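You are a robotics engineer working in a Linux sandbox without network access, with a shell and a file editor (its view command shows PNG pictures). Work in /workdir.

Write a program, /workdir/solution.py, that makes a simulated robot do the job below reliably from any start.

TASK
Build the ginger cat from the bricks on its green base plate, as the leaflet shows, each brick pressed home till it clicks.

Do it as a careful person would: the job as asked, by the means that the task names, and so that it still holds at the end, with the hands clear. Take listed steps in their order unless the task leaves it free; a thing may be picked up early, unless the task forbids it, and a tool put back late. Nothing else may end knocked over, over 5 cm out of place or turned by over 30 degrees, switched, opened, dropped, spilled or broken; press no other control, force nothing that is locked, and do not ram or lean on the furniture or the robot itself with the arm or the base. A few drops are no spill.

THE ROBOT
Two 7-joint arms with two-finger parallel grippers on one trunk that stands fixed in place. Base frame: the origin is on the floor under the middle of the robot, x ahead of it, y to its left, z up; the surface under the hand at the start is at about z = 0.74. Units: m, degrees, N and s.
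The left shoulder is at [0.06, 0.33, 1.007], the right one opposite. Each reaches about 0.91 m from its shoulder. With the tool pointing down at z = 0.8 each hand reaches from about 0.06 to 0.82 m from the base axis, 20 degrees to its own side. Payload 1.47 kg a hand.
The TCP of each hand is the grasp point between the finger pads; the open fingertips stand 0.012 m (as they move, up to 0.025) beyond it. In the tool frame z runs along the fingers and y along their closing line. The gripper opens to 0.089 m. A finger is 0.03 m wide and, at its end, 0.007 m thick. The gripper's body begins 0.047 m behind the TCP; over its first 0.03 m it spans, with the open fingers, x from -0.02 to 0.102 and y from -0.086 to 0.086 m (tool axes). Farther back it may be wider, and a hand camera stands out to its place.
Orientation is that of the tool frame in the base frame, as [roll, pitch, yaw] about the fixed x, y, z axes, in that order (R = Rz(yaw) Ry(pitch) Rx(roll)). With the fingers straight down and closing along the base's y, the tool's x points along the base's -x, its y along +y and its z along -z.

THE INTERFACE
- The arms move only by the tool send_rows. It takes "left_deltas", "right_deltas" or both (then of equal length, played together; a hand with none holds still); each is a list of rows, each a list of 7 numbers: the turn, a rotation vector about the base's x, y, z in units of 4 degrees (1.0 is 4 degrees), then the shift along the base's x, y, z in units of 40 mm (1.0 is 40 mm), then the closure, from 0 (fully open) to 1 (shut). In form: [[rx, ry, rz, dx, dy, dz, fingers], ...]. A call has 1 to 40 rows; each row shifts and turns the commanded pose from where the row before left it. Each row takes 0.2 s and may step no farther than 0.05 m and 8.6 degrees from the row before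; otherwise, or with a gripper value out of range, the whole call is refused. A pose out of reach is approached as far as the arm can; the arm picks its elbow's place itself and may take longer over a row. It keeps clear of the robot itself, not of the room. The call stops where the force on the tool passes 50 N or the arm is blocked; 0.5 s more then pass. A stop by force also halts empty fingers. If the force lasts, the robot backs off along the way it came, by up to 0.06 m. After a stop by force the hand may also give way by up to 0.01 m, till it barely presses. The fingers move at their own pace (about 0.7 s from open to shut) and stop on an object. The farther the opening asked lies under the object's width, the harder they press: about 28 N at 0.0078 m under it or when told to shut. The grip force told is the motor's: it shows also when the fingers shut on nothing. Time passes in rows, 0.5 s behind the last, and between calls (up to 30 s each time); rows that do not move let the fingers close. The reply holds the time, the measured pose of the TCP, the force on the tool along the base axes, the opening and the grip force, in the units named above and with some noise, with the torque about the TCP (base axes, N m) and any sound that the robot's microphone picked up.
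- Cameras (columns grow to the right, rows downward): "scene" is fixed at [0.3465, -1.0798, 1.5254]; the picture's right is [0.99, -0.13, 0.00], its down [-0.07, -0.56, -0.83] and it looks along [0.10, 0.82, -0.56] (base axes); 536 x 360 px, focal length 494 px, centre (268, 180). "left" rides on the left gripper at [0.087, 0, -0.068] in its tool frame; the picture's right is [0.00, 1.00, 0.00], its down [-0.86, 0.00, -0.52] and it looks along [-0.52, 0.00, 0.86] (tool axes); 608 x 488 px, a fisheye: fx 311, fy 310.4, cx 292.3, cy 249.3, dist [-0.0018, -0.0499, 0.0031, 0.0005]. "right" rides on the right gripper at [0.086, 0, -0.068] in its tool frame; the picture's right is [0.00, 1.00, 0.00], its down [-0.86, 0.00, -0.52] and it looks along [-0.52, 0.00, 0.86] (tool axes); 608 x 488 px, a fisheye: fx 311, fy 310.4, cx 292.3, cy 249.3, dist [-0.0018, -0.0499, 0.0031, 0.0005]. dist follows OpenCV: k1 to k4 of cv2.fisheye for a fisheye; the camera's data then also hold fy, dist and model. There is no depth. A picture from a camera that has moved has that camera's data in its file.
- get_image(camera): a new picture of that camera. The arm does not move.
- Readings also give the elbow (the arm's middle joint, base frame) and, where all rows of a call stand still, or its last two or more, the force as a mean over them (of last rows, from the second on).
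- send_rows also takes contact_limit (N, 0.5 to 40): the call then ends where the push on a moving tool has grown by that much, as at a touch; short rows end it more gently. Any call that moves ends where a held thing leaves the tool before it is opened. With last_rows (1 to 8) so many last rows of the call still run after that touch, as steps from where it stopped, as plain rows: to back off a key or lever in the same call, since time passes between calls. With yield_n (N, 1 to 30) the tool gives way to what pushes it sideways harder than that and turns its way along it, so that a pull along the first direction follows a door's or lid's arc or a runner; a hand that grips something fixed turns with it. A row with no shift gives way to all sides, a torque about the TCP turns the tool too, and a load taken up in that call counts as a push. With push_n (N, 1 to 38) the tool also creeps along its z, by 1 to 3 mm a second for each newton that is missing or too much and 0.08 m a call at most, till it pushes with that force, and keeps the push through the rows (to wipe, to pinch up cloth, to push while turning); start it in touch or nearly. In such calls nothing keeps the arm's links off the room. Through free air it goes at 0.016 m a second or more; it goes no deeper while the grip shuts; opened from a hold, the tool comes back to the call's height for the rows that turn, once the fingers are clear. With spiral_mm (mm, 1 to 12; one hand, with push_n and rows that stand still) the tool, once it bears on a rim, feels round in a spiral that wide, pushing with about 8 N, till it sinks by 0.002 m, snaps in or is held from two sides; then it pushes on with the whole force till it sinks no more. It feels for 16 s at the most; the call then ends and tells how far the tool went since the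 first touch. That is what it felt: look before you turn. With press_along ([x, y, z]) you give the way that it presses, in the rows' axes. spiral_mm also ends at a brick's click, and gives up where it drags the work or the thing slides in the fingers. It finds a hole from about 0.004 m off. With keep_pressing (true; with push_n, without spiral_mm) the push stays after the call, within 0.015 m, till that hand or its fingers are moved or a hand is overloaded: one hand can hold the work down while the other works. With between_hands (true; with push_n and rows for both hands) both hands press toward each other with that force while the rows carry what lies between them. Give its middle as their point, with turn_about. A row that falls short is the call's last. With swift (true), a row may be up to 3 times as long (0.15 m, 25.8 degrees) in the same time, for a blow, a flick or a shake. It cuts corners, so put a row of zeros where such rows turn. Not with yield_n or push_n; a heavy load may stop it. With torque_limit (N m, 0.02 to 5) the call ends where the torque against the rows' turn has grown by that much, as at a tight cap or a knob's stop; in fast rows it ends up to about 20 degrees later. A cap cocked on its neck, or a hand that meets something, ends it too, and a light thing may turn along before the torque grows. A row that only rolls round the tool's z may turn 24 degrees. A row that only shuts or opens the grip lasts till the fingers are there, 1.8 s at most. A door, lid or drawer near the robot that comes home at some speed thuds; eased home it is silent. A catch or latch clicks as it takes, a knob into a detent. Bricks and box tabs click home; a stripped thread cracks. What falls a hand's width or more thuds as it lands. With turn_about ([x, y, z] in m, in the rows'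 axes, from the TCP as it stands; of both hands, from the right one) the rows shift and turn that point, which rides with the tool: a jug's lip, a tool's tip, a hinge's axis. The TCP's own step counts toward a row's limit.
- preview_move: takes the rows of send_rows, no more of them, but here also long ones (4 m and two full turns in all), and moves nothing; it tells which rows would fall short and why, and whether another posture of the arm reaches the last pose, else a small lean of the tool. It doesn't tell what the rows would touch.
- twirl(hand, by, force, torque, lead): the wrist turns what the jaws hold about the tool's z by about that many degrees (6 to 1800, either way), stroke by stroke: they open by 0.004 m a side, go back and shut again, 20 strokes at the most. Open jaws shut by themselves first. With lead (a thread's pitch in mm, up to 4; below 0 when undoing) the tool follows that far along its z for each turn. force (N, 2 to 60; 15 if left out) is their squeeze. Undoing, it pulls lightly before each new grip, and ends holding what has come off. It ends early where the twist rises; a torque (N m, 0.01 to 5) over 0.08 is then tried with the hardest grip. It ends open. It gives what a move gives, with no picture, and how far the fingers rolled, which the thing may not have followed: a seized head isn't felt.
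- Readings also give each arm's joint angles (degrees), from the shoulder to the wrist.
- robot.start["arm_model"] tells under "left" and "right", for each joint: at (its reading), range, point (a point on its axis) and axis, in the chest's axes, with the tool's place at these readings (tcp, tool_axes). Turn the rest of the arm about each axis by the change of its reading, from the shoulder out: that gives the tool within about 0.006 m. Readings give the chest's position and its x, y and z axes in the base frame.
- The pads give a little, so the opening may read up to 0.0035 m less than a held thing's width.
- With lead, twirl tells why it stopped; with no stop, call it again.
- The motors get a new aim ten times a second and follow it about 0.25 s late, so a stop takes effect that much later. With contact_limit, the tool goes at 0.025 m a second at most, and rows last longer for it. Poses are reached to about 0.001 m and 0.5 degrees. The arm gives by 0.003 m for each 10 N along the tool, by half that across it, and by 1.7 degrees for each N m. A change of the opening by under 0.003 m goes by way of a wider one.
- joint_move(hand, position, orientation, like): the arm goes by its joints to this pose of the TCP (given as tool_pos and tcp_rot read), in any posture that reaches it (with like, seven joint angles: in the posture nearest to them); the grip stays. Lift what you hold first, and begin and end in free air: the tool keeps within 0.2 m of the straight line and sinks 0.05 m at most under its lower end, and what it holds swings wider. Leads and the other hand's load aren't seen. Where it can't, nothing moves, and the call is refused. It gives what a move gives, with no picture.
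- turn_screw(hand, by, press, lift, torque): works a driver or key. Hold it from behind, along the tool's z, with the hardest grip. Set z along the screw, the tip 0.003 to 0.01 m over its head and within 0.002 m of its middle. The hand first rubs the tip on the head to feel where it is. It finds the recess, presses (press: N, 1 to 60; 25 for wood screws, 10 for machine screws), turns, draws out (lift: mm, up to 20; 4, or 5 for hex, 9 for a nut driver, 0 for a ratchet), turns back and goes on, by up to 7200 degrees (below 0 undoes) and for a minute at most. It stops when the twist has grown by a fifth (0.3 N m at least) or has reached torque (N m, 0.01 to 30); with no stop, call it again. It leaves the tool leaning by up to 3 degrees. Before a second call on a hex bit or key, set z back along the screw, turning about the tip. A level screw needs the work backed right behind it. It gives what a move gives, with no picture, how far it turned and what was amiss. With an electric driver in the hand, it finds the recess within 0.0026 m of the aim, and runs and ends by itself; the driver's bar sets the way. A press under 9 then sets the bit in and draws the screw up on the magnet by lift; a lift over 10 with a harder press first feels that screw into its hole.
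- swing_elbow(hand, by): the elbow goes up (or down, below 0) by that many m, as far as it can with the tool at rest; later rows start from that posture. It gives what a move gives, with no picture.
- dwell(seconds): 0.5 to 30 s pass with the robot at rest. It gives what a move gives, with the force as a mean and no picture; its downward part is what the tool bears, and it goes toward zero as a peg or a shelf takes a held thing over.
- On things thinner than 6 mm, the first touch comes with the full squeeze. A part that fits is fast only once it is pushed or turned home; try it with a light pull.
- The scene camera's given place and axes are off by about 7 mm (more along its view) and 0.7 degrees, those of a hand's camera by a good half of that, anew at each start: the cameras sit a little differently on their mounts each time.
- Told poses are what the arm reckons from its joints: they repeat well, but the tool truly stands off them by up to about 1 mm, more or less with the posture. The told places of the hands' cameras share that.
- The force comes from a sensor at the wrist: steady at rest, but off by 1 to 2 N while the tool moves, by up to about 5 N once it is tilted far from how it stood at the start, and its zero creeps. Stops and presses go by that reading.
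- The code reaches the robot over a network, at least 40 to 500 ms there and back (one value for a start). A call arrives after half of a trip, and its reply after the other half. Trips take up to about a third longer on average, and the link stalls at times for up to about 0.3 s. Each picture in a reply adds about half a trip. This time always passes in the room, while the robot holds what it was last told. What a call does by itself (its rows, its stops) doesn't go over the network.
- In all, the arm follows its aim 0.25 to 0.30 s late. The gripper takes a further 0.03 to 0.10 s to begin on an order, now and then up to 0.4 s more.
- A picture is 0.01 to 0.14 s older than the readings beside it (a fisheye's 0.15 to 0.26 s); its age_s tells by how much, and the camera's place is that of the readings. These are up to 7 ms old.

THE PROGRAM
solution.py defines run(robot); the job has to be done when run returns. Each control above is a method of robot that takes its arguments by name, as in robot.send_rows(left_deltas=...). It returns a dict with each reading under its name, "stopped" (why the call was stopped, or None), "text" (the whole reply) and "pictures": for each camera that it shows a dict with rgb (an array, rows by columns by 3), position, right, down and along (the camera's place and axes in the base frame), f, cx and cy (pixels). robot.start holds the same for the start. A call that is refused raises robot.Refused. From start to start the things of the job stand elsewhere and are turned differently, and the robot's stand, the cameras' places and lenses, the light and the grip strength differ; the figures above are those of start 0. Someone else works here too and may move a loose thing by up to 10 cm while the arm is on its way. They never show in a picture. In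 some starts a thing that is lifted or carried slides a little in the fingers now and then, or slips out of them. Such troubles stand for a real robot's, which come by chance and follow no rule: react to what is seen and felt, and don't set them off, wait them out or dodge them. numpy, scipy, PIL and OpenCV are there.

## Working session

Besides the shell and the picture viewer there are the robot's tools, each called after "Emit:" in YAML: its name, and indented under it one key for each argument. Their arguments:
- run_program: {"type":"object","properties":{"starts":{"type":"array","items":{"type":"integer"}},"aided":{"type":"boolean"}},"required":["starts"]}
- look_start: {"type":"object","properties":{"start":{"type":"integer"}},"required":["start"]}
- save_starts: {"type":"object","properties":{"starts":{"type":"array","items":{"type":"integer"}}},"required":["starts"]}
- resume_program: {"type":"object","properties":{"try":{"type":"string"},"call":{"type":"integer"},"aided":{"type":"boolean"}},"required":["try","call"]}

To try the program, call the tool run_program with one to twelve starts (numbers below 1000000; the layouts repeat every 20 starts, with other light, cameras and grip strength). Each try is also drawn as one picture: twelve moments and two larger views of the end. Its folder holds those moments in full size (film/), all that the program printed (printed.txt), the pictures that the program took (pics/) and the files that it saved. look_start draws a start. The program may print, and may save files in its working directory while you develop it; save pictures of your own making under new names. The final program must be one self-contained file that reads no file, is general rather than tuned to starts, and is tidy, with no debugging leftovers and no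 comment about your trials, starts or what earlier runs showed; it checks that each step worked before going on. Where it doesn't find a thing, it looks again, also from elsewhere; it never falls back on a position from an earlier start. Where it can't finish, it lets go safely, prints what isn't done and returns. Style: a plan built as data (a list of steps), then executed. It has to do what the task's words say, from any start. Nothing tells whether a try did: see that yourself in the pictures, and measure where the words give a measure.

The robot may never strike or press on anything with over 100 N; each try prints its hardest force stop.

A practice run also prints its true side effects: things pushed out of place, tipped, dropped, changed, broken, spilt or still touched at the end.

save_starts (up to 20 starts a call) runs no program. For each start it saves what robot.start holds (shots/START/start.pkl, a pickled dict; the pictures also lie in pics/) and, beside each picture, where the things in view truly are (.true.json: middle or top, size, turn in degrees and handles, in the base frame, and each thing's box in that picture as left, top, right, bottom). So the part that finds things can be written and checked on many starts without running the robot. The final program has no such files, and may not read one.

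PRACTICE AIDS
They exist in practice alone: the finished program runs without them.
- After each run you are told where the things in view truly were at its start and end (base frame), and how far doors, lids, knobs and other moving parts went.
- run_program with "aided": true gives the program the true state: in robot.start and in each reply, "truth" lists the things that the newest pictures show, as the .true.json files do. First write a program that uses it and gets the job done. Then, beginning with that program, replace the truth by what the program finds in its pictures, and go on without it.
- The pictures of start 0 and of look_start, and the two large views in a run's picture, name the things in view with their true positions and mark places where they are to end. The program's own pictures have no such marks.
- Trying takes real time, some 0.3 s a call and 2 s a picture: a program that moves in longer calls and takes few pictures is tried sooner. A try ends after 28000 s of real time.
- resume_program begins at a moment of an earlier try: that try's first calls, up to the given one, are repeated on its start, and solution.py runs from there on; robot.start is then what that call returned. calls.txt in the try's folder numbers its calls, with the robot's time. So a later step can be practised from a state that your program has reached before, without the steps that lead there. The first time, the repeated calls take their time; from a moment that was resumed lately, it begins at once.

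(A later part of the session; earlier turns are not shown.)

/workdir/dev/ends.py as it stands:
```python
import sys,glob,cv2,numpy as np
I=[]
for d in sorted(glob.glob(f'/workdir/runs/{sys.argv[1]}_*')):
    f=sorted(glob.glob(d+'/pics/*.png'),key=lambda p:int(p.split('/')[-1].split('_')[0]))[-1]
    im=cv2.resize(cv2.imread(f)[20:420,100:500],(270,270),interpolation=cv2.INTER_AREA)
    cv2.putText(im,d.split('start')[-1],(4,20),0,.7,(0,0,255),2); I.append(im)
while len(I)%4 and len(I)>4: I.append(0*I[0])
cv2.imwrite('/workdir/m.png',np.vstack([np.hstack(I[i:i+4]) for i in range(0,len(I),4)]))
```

View /workdir/m.png

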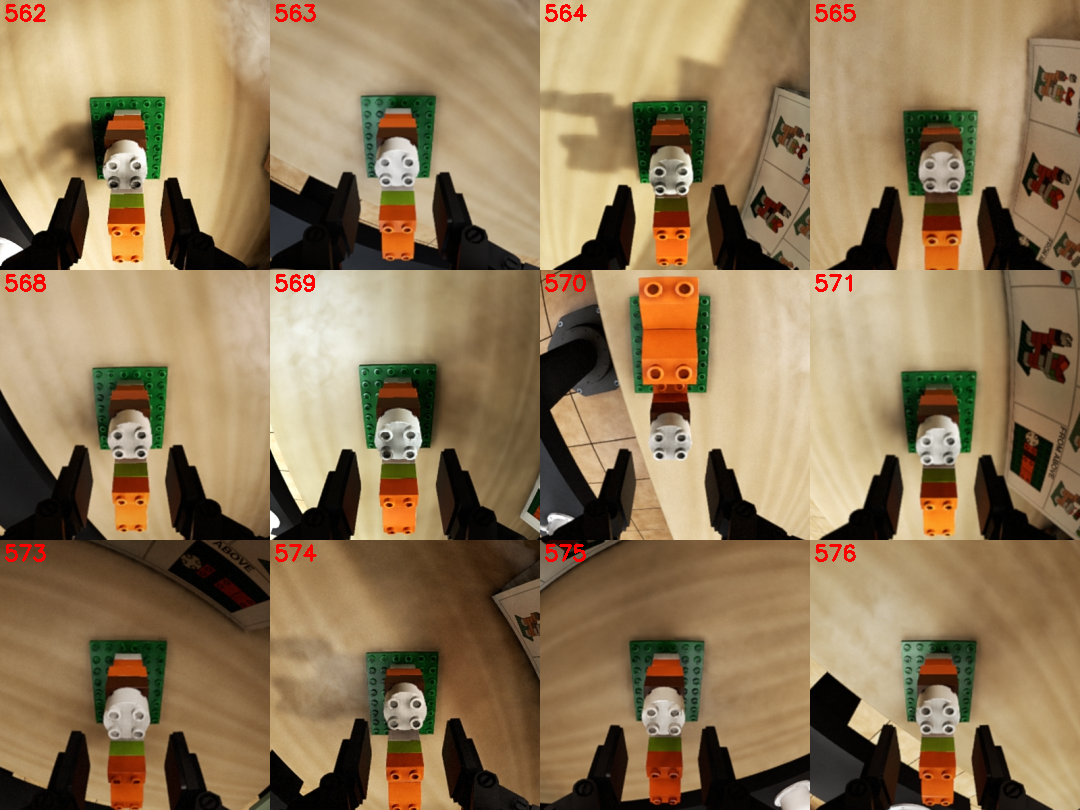

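View /workdir/m2.png

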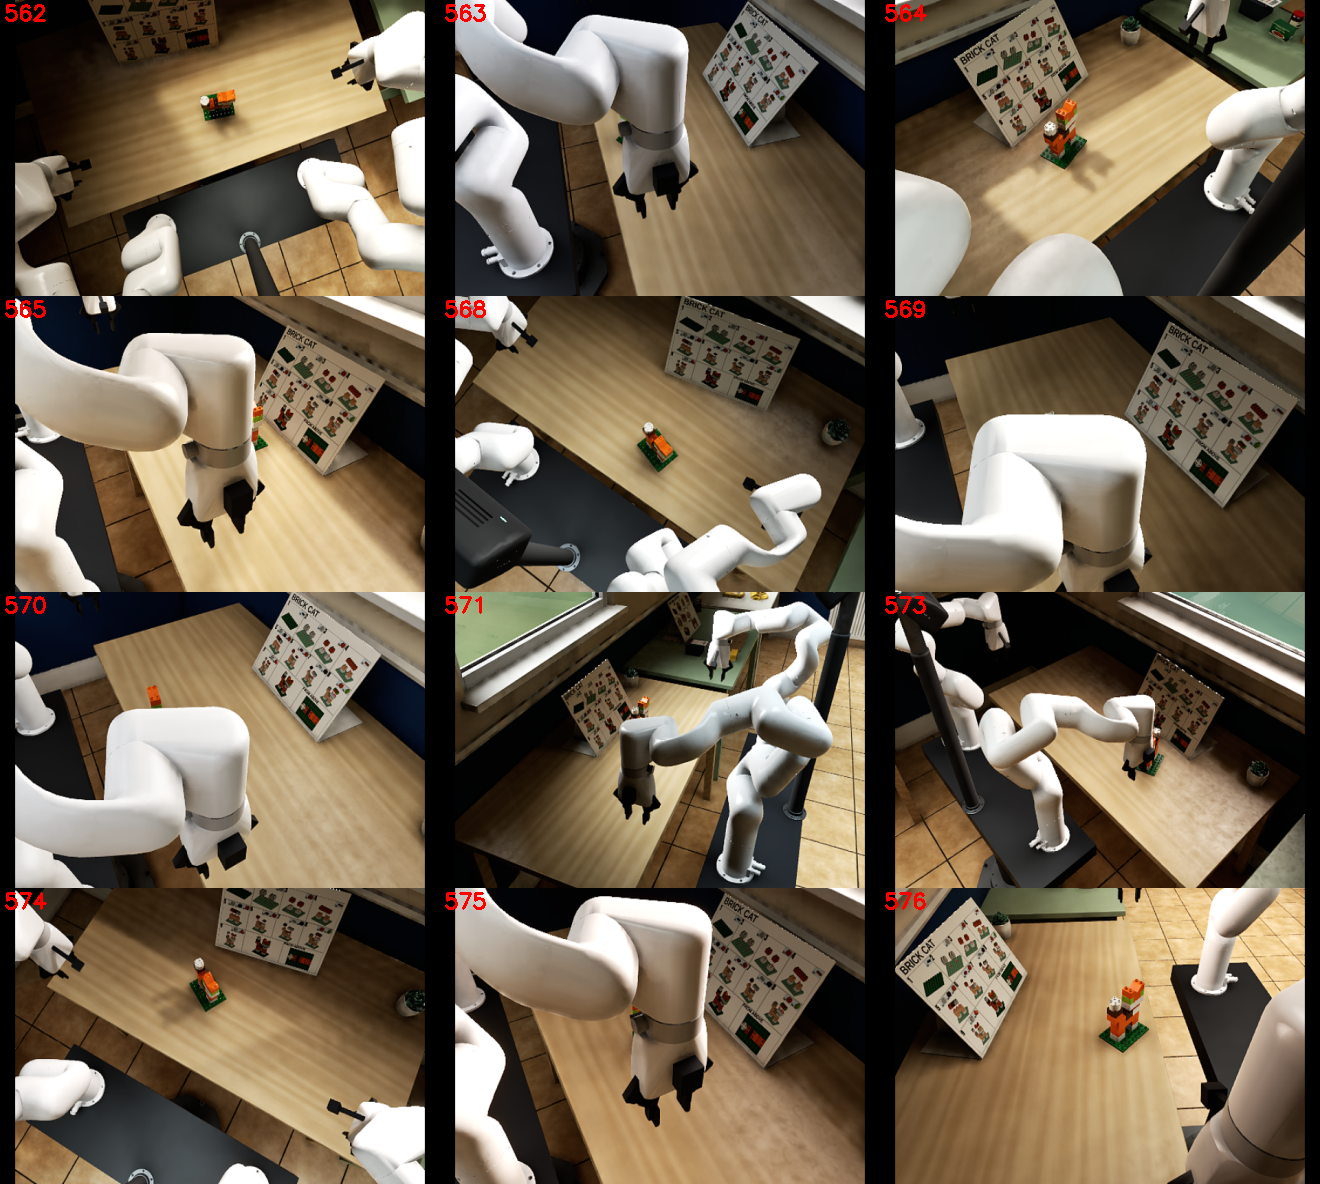

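Emit:
run_program:
  starts: [680,681,686,687,692,697,698,699]

```text
start 680: the program ran to its end; ended at 1312 s after 596 calls; force stops 0; side effects: none; picture: runs/031_start680/film.png
truly, at the start (base frame, m): green base plate middle [0.507, 0.084, 0.745], turned -26.0 degrees; white two-by-two brick middle [0.682, -0.082, 0.752], turned 154.0 degrees; white two-by-two brick middle [0.482, -0.03, 0.752], turned -72.0 degrees; orange two-by-two brick middle [0.58, -0.051, 0.752], turned 125.0 degrees; orange two-by-two brick middle [0.397, -0.263, 0.752], turned -73.0 degrees; orange two-by-six brick middle [0.497, 0.226, 0.752], turned -8.0 degrees; orange two-by-two brick middle [0.364, -0.324, 0.752], turned 156.0 degrees; brown two-by-two brick middle [0.371, -0.137, 0.752], turned -129.0 degrees; white two-by-two brick middle [0.376, 0.123, 0.752], turned -57.0 degrees; orange two-by-two brick middle [0.694, 0.128, 0.752], turned -176.0 degrees; red two-by-two building plate middle [0.6, 0.321, 0.745], turned 149.0 degrees; brown two-by-two brick middle [0.407, 0.265, 0.752], turned -173.0 degrees; white two-by-four brick middle [0.52, -0.125, 0.752], turned 121.0 degrees; light green one-by-two brick middle [0.335, 0.275, 0.752], turned -17.0 degrees; orange two-by-two brick middle [0.61, 0.238, 0.752], turned 25.0 degrees; light green one-by-two brick middle [0.699, 0.009, 0.752], turned -172.0 degrees
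truly, at the end (base frame, m): green base plate middle [0.506, 0.083, 0.745], turned -25.0 degrees; white two-by-two brick middle [0.477, 0.096, 0.816], turned 155.0 degrees; white two-by-two brick middle [0.535, 0.069, 0.758], turned 64.0 degrees; orange two-by-two brick middle [0.55, 0.062, 0.835], turned -115.0 degrees; orange two-by-two brick middle [0.535, 0.069, 0.777], turned -25.0 degrees; orange two-by-six brick middle [0.506, 0.083, 0.797], turned -25.0 degrees; orange two-by-two brick middle [0.477, 0.096, 0.777], turned -116.0 degrees; brown two-by-two brick middle [0.55, 0.062, 0.854], turned -115.0 degrees; white two-by-two brick middle [0.477, 0.096, 0.758], turned 65.0 degrees; orange two-by-two brick middle [0.477, 0.096, 0.861], turned 65.0 degrees; brown two-by-two brick middle [0.506, 0.083, 0.816], turned 65.0 degrees; white two-by-four brick middle [0.477, 0.096, 0.841], turned 155.0 degrees; light green one-by-two brick middle [0.456, 0.107, 0.861], turned 64.0 degrees; orange two-by-two brick middle [0.535, 0.069, 0.816], turned -115.0 degrees; light green one-by-two brick middle [0.499, 0.086, 0.86], turned 65.0 degrees; orange two-by-two sloped brick middle [0.492, 0.089, 0.88], turned 155.0 degrees
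white 2x4 of panel 7: the brick slipped out of the fingers
white 2x4 of panel 7: no hand can get at the brick
The cat is built, and every brick has clicked home.

start 681: the program ran to its end; ended at 1211 s after 598 calls; force stops 0; side effects: none; picture: runs/031_start681/film.png
truly, at the start (base frame, m): green base plate middle [0.573, -0.074, 0.745], turned -90.0 degrees; white two-by-two brick middle [0.669, -0.151, 0.752], turned 50.0 degrees; white two-by-two brick middle [0.526, -0.427, 0.752], turned 157.0 degrees; orange two-by-two brick middle [0.435, 0.15, 0.752], turned 72.0 degrees; orange two-by-two brick middle [0.559, -0.305, 0.752], turned -117.0 degrees; orange two-by-six brick middle [0.618, 0.213, 0.752], turned 134.0 degrees; orange two-by-two brick middle [0.434, 0.047, 0.752], turned 153.0 degrees; brown two-by-two brick middle [0.678, -0.062, 0.752], turned 14.0 degrees; white two-by-two brick middle [0.38, 0.151, 0.752], turned -171.0 degrees; orange two-by-two brick middle [0.576, 0.027, 0.752], turned 74.0 degrees; red two-by-two building plate middle [0.674, 0.115, 0.745], turned 159.0 degrees; brown two-by-two brick middle [0.521, 0.218, 0.752], turned -76.0 degrees; white two-by-four brick middle [0.477, -0.085, 0.752], turned 100.0 degrees; light green one-by-two brick middle [0.711, 0.017, 0.752], turned 68.0 degrees; orange two-by-two brick middle [0.419, -0.119, 0.752], turned -149.0 degrees; light green one-by-two brick middle [0.507, 0.085, 0.752], turned -133.0 degrees
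truly, at the end (base frame, m): green base plate middle [0.565, -0.075, 0.745], turned -90.0 degrees; brown two-by-two brick middle [0.565, -0.027, 0.854], turned -180.0 degrees; white two-by-four brick middle [0.565, -0.107, 0.841], turned -90.0 degrees; light green one-by-two brick middle [0.565, -0.131, 0.861], turned -180.0 degrees; orange two-by-two sloped brick middle [0.565, -0.123, 0.88], turned 90.0 degrees; orange two-by-two sloped brick middle [0.565, -0.091, 0.88], turned -90.0 degrees; white round brick middle [0.565, -0.027, 0.873], turned 0.0 degrees
orange slope of panel 9: the brick is not where it was seen
The cat is built, and every brick has clicked home.

start 686: the program ran to its end; ended at 1108 s after 547 calls; force stops 0; side effects: none; picture: runs/031_start686/film.png
truly, at the start (base frame, m): green base plate middle [0.587, 0.013, 0.745], turned 18.0 degrees; white two-by-two brick middle [0.351, -0.237, 0.752], turned -159.0 degrees; white two-by-two brick middle [0.616, -0.226, 0.752], turned -97.0 degrees; orange two-by-two brick middle [0.517, 0.403, 0.752], turned 136.0 degrees; orange two-by-two brick middle [0.52, -0.137, 0.752], turned -99.0 degrees; orange two-by-six brick middle [0.675, 0.316, 0.752], turned 143.0 degrees; orange two-by-two brick middle [0.396, 0.013, 0.752], turned 146.0 degrees; brown two-by-two brick middle [0.431, -0.06, 0.752], turned -33.0 degrees; white two-by-two brick middle [0.372, 0.295, 0.752], turned -89.0 degrees; orange two-by-two brick middle [0.339, 0.077, 0.752], turned 43.0 degrees; red two-by-two building plate middle [0.562, 0.224, 0.745], turned 0.0 degrees; brown two-by-two brick middle [0.43, 0.342, 0.752], turned 106.0 degrees; white two-by-four brick middle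 [0.546, -0.322, 0.752], turned -83.0 degrees; light green one-by-two brick middle [0.642, 0.173, 0.752], turned -158.0 degrees; orange two-by-two brick middle [0.403, 0.09, 0.752], turned 73.0 degrees; light green one-by-two brick middle [0.478, -0.188, 0.752], turned 2.0 degrees
truly, at the end (base frame, m): green base plate middle [0.585, 0.017, 0.745], turned 20.0 degrees; white two-by-two brick middle [0.555, 0.007, 0.758], turned -70.0 degrees; white two-by-two brick middle [0.555, 0.006, 0.816], turned 20.0 degrees; orange two-by-two brick middle [0.63, 0.034, 0.835], turned -160.0 degrees; orange two-by-two brick middle [0.555, 0.006, 0.861], turned 20.0 degrees; orange two-by-six brick middle [0.585, 0.017, 0.797], turned -160.0 degrees; orange two-by-two brick middle [0.615, 0.028, 0.816], turned 20.0 degrees; brown two-by-two brick middle [0.63, 0.034, 0.854], turned 110.0 degrees; white two-by-two brick middle [0.615, 0.028, 0.758], turned 20.0 degrees; orange two-by-two brick middle [0.555, 0.006, 0.777], turned -160.0 degrees; brown two-by-two brick middle [0.585, 0.017, 0.816], turned -70.0 degrees; white two-by-four brick middle [0.555, 0.006, 0.841], turned 20.0 degrees; light green one-by-two brick middle [0.578, 0.015, 0.86], turned 110.0 degrees; orange two-by-two brick middle [0.615, 0.028, 0.777], turned -160.0 degrees; light green one-by-two brick middle [0.533, -0.002, 0.861], turned 110.0 degrees; orange two-by-two sloped brick middle [0.54, 0.001, 0.88], turned 20.0 degrees
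The cat is built, and every brick has clicked home.

start 687: the program ran to its end; ended at 1124 s after 689 calls; force stops 0; side effects: none; picture: runs/031_start687/film.png
truly, at the start (base frame, m): green base plate middle [0.528, -0.075, 0.745], turned 15.0 degrees; white two-by-two brick middle [0.441, -0.353, 0.752], turned -169.0 degrees; white two-by-two brick middle [0.639, -0.299, 0.752], turned -40.0 degrees; orange two-by-two brick middle [0.582, 0.244, 0.752], turned 0.0 degrees; orange two-by-two brick middle [0.537, 0.072, 0.752], turned 22.0 degrees; orange two-by-six brick middle [0.398, 0.238, 0.752], turned 121.0 degrees; orange two-by-two brick middle [0.354, -0.278, 0.752], turned -9.0 degrees; brown two-by-two brick middle [0.459, -0.216, 0.752], turned -111.0 degrees; white two-by-two brick middle [0.449, 0.086, 0.752], turned 151.0 degrees; orange two-by-two brick middle [0.64, -0.016, 0.752], turned -133.0 degrees; red two-by-two building plate middle [0.619, 0.096, 0.745], turned 53.0 degrees; brown two-by-two brick middle [0.327, 0.111, 0.752], turned -110.0 degrees; white two-by-four brick middle [0.624, -0.208, 0.752], turned -33.0 degrees; light green one-by-two brick middle [0.475, 0.153, 0.752], turned 66.0 degrees; orange two-by-two brick middle [0.36, -0.048, 0.752], turned -173.0 degrees; light green one-by-two brick middle [0.596, 0.186, 0.752], turned 155.0 degrees
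truly, at the end (base frame, m): green base plate middle [0.514, -0.076, 0.745], turned 19.0 degrees; white two-by-two brick middle [0.484, -0.086, 0.758], turned -71.0 degrees; orange two-by-two brick middle [0.545, -0.066, 0.816], turned -71.0 degrees; orange two-by-two brick middle [0.56, -0.06, 0.835], turned -161.0 degrees; orange two-by-six brick middle [0.514, -0.076, 0.797], turned -161.0 degrees; orange two-by-two brick middle [0.484, -0.086, 0.777], turned 109.0 degrees; brown two-by-two brick middle [0.514, -0.076, 0.816], turned 19.0 degrees; white two-by-two brick middle [0.545, -0.066, 0.758], turned 109.0 degrees; orange two-by-two brick middle [0.484, -0.086, 0.861], turned -161.0 degrees; brown two-by-two brick middle [0.56, -0.06, 0.854], turned 19.0 degrees; white two-by-four brick middle [0.484, -0.086, 0.841], turned 19.0 degrees; light green one-by-two brick middle [0.461, -0.094, 0.861], turned 109.0 degrees; orange two-by-two brick middle [0.545, -0.066, 0.777], turned -161.0 degrees; light green one-by-two brick middle [0.507, -0.078, 0.861], turned -71.0 degrees; orange two-by-two sloped brick middle [0.469, -0.091, 0.88], turned 19.0 degrees; orange two-by-two sloped brick middle [0.499, -0.081, 0.88], turned -161.0 degrees
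white 2x2 of panel 2: the brick is not where it was seen
white 2x2 of panel 2: the fingers did not close on the brick's sides
white 2x2 of panel 2: the brick is not where it was seen
The cat is built, and every brick has clicked home.

start 692: the program ran to its end; ended at 956 s after 578 calls; force stops 0; side effects: none; picture: runs/031_start692/film.png
truly, at the start (base frame, m): green base plate middle [0.512, -0.235, 0.745], turned 99.0 degrees; white two-by-two brick middle [0.565, -0.398, 0.752], turned -110.0 degrees; white two-by-two brick middle [0.507, -0.397, 0.752], turned 95.0 degrees; orange two-by-two brick middle [0.472, 0.127, 0.752], turned -33.0 degrees; orange two-by-two brick middle [0.321, -0.221, 0.752], turned -146.0 degrees; orange two-by-six brick middle [0.446, 0.207, 0.752], turned -142.0 degrees; orange two-by-two brick middle [0.413, -0.117, 0.752], turned 177.0 degrees; brown two-by-two brick middle [0.379, -0.347, 0.752], turned 4.0 degrees; white two-by-two brick middle [0.331, 0.053, 0.752], turned 17.0 degrees; orange two-by-two brick middle [0.238, -0.207, 0.752], turned -41.0 degrees; red two-by-two building plate middle [0.307, 0.198, 0.745], turned -37.0 degrees; brown two-by-two brick middle [0.397, 0.052, 0.752], turned -172.0 degrees; white two-by-four brick middle [0.403, -0.252, 0.752], turned -10.0 degrees; light green one-by-two brick middle [0.547, 0.018, 0.752], turned -116.0 degrees; orange two-by-two brick middle [0.455, 0.034, 0.752], turned 169.0 degrees; light green one-by-two brick middle [0.465, -0.105, 0.752], turned 76.0 degrees
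truly, at the end (base frame, m): green base plate middle [0.513, -0.236, 0.745], turned 97.0 degrees; white two-by-two brick middle [0.517, -0.267, 0.816], turned 97.0 degrees; white two-by-two brick middle [0.517, -0.267, 0.758], turned -173.0 degrees; orange two-by-two brick middle [0.517, -0.268, 0.861], turned -173.0 degrees; orange two-by-two brick middle [0.509, -0.204, 0.777], turned 7.0 degrees; orange two-by-six brick middle [0.513, -0.236, 0.796], turned -83.0 degrees; orange two-by-two brick middle [0.509, -0.204, 0.816], turned 97.0 degrees; brown two-by-two brick middle [0.513, -0.236, 0.816], turned -83.0 degrees; white two-by-two brick middle [0.509, -0.204, 0.758], turned 7.0 degrees; orange two-by-two brick middle [0.517, -0.267, 0.777], turned 96.0 degrees; red two-by-two building plate middle [0.517, -0.267, 0.829], turned 97.0 degrees; brown two-by-two brick middle [0.507, -0.188, 0.854], turned 97.0 degrees; white two-by-four brick middle [0.517, -0.267, 0.841], turned -83.0 degrees; light green one-by-two brick middle [0.519, -0.291, 0.86], turned -173.0 degrees; orange two-by-two brick middle [0.507, -0.188, 0.835], turned -84.0 degrees; light green one-by-two brick middle [0.514, -0.244, 0.861], turned 7.0 degrees
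The cat is built, and every brick has clicked home.

start 697: the program ran to its end; ended at 977 s after 561 calls; force stops 0; side effects: none; picture: runs/031_start697/film.png
truly, at the start (base frame, m): green base plate middle [0.401, -0.043, 0.745], turned -92.0 degrees; white two-by-two brick middle [0.47, -0.144, 0.752], turned 71.0 degrees; white two-by-two brick middle [0.559, -0.2, 0.752], turned -47.0 degrees; orange two-by-two brick middle [0.344, 0.249, 0.752], turned 79.0 degrees; orange two-by-two brick middle [0.483, -0.391, 0.752], turned -108.0 degrees; orange two-by-six brick middle [0.624, 0.185, 0.752], turned -99.0 degrees; orange two-by-two brick middle [0.266, -0.213, 0.752], turned -138.0 degrees; brown two-by-two brick middle [0.385, -0.353, 0.752], turned -101.0 degrees; white two-by-two brick middle [0.253, -0.021, 0.752], turned -107.0 degrees; orange two-by-two brick middle [0.342, 0.087, 0.752], turned 136.0 degrees; red two-by-two building plate middle [0.402, 0.108, 0.745], turned -28.0 degrees; brown two-by-two brick middle [0.425, 0.227, 0.752], turned 151.0 degrees; white two-by-four brick middle [0.46, -0.245, 0.752], turned -175.0 degrees; light green one-by-two brick middle [0.247, 0.305, 0.752], turned 89.0 degrees; orange two-by-two brick middle [0.597, 0.051, 0.752], turned 142.0 degrees; light green one-by-two brick middle [0.356, -0.208, 0.752], turned -178.0 degrees
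truly, at the end (base frame, m): green base plate middle [0.398, -0.044, 0.745], turned -92.0 degrees; white two-by-two brick middle [0.399, -0.012, 0.758], turned 178.0 degrees; orange two-by-two brick middle [0.399, -0.012, 0.777], turned -92.0 degrees; orange two-by-two brick middle [0.399, 0.004, 0.835], turned 88.0 degrees; orange two-by-six brick middle [0.398, -0.044, 0.797], turned 88.0 degrees; brown two-by-two brick middle [0.398, -0.044, 0.816], turned 88.0 degrees; white two-by-two brick middle [0.397, -0.076, 0.758], turned 178.0 degrees; brown two-by-two brick middle [0.399, 0.005, 0.854], turned -2.0 degrees; white two-by-four brick middle [0.397, -0.076, 0.841], turned -92.0 degrees; light green one-by-two brick middle [0.398, -0.051, 0.861], turned 178.0 degrees; orange two-by-two brick middle [0.397, -0.075, 0.861], turned 88.0 degrees; light green one-by-two brick middle [0.396, -0.099, 0.861], turned -2.0 degrees; orange two-by-two sloped brick middle [0.396, -0.091, 0.88], turned 88.0 degrees; orange two-by-two sloped brick middle [0.397, -0.059, 0.88], turned -92.0 degrees; white round brick middle [0.399, 0.005, 0.873], turned -92.0 degrees
orange 2x2 of panel 6: the brick is not where it was seen
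The cat is built, and every brick has clicked home.

start 698: the program ran to its end; ended at 1285 s after 610 calls; force stops 0; side effects: none; picture: runs/031_start698/film.png
truly, at the start (base frame, m): green base plate middle [0.598, -0.184, 0.745], turned -9.0 degrees; white two-by-two brick middle [0.528, -0.04, 0.752], turned 146.0 degrees; white two-by-two brick middle [0.382, -0.192, 0.752], turned -93.0 degrees; orange two-by-two brick middle [0.351, 0.095, 0.752], turned 173.0 degrees; orange two-by-two brick middle [0.371, -0.044, 0.752], turned 88.0 degrees; orange two-by-six brick middle [0.657, 0.333, 0.752], turned 7.0 degrees; orange two-by-two brick middle [0.565, -0.312, 0.752], turned -43.0 degrees; brown two-by-two brick middle [0.485, -0.162, 0.752], turned -171.0 degrees; white two-by-two brick middle [0.418, 0.129, 0.752], turned -171.0 degrees; orange two-by-two brick middle [0.363, -0.119, 0.752], turned -1.0 degrees; red two-by-two building plate middle [0.355, 0.264, 0.745], turned 10.0 degrees; brown two-by-two brick middle [0.43, 0.056, 0.752], turned 175.0 degrees; white two-by-four brick middle [0.419, 0.205, 0.752], turned 18.0 degrees; light green one-by-two brick middle [0.5, 0.32, 0.752], turned 81.0 degrees; orange two-by-two brick middle [0.541, 0.047, 0.752], turned -37.0 degrees; light green one-by-two brick middle [0.351, 0.191, 0.752], turned 131.0 degrees
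truly, at the end (base frame, m): green base plate middle [0.592, -0.186, 0.745], turned -8.0 degrees; white two-by-two brick middle [0.624, -0.19, 0.758], turned 171.0 degrees; white two-by-two brick middle [0.561, -0.181, 0.758], turned -8.0 degrees; orange two-by-two brick middle [0.64, -0.193, 0.835], turned -8.0 degrees; orange two-by-two brick middle [0.624, -0.19, 0.777], turned -99.0 degrees; orange two-by-six brick middle [0.592, -0.186, 0.797], turned -9.0 degrees; orange two-by-two brick middle [0.624, -0.19, 0.816], turned 171.0 degrees; brown two-by-two brick middle [0.64, -0.193, 0.854], turned -8.0 degrees; orange two-by-two brick middle [0.56, -0.181, 0.777], turned -8.0 degrees; brown two-by-two brick middle [0.592, -0.186, 0.816], turned -8.0 degrees; white two-by-four brick middle [0.56, -0.181, 0.841], turned -8.0 degrees; light green one-by-two brick middle [0.584, -0.184, 0.861], turned -98.0 degrees; orange two-by-two brick middle [0.561, -0.181, 0.861], turned 172.0 degrees; orange two-by-two sloped brick middle [0.576, -0.183, 0.88], turned 172.0 degrees; white round brick middle [0.64, -0.193, 0.873], turned -8.0 degrees
The cat is built, and every brick has clicked home.

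start 699: the program ran to its end; ended at 1075 s after 571 calls; force stops 0; side effects: none; picture: runs/031_start699/film.png
truly, at the start (base frame, m): green base plate middle [0.512, 0.008, 0.745], turned 177.0 degrees; white two-by-two brick middle [0.615, -0.106, 0.752], turned -93.0 degrees; white two-by-two brick middle [0.351, -0.158, 0.752], turned 129.0 degrees; orange two-by-two brick middle [0.532, 0.302, 0.752], turned -91.0 degrees; orange two-by-two brick middle [0.526, -0.244, 0.752], turned 106.0 degrees; orange two-by-six brick middle [0.661, -0.039, 0.752], turned -20.0 degrees; orange two-by-two brick middle [0.608, -0.217, 0.752], turned -38.0 degrees; brown two-by-two brick middle [0.478, -0.314, 0.752], turned -164.0 degrees; white two-by-two brick middle [0.699, 0.121, 0.752], turned 129.0 degrees; orange two-by-two brick middle [0.419, -0.166, 0.752], turned -176.0 degrees; red two-by-two building plate middle [0.477, -0.143, 0.745], turned -10.0 degrees; brown two-by-two brick middle [0.585, 0.112, 0.752], turned 41.0 degrees; white two-by-four brick middle [0.404, -0.253, 0.752], turned -9.0 degrees; light green one-by-two brick middle [0.446, 0.148, 0.752], turned -71.0 degrees; orange two-by-two brick middle [0.357, 0.05, 0.752], turned -117.0 degrees; light green one-by-two brick middle [0.423, 0.443, 0.752], turned -126.0 degrees
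truly, at the end (base frame, m): green base plate middle [0.507, 0.011, 0.745], turned 176.0 degrees; white two-by-two brick middle [0.539, 0.008, 0.758], turned -4.0 degrees; orange two-by-two brick middle [0.555, 0.007, 0.835], turned 175.0 degrees; brown two-by-two brick middle [0.555, 0.007, 0.854], turned 85.0 degrees; white two-by-four brick middle [0.475, 0.013, 0.841], turned 176.0 degrees; light green one-by-two brick middle [0.499, 0.011, 0.86], turned 86.0 degrees; orange two-by-two brick middle [0.539, 0.008, 0.777], turned -4.0 degrees; orange two-by-two sloped brick middle [0.491, 0.012, 0.88], turned 176.0 degrees; orange two-by-two sloped brick middle [0.46, 0.014, 0.88], turned -4.0 degrees; white round brick middle [0.555, 0.007, 0.873], turned -95.0 degrees
The cat is built, and every brick has clicked home.
```

```bash
cd /workdir && cmp solution.py keep/solution_030_final.py && echo same && python dev/ends.py 031 && grep -nE "open\(|truth|pickle|imwrite|\.save\(" solution.py | head
```

```text
same
```

View /workdir/m.png

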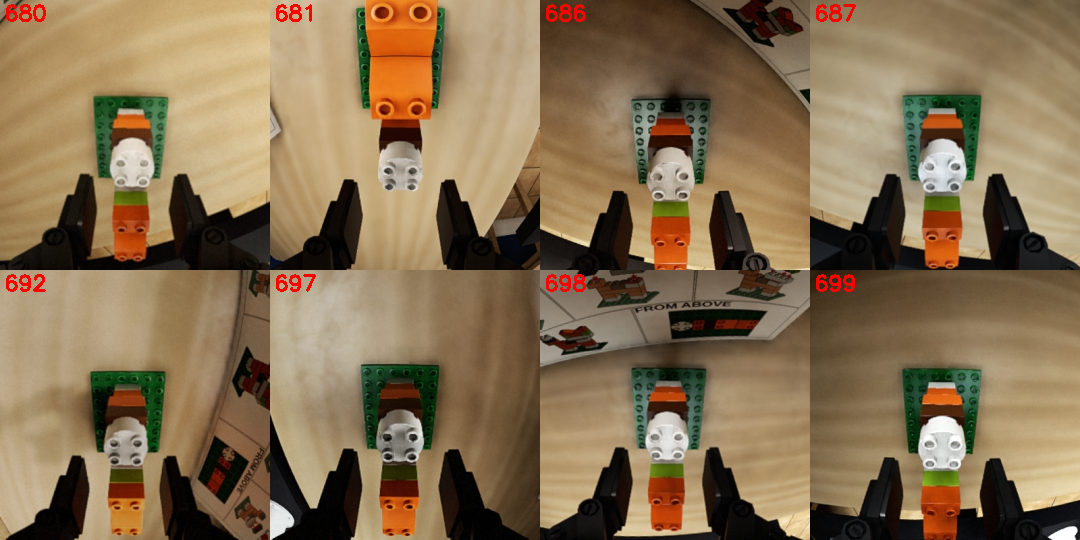

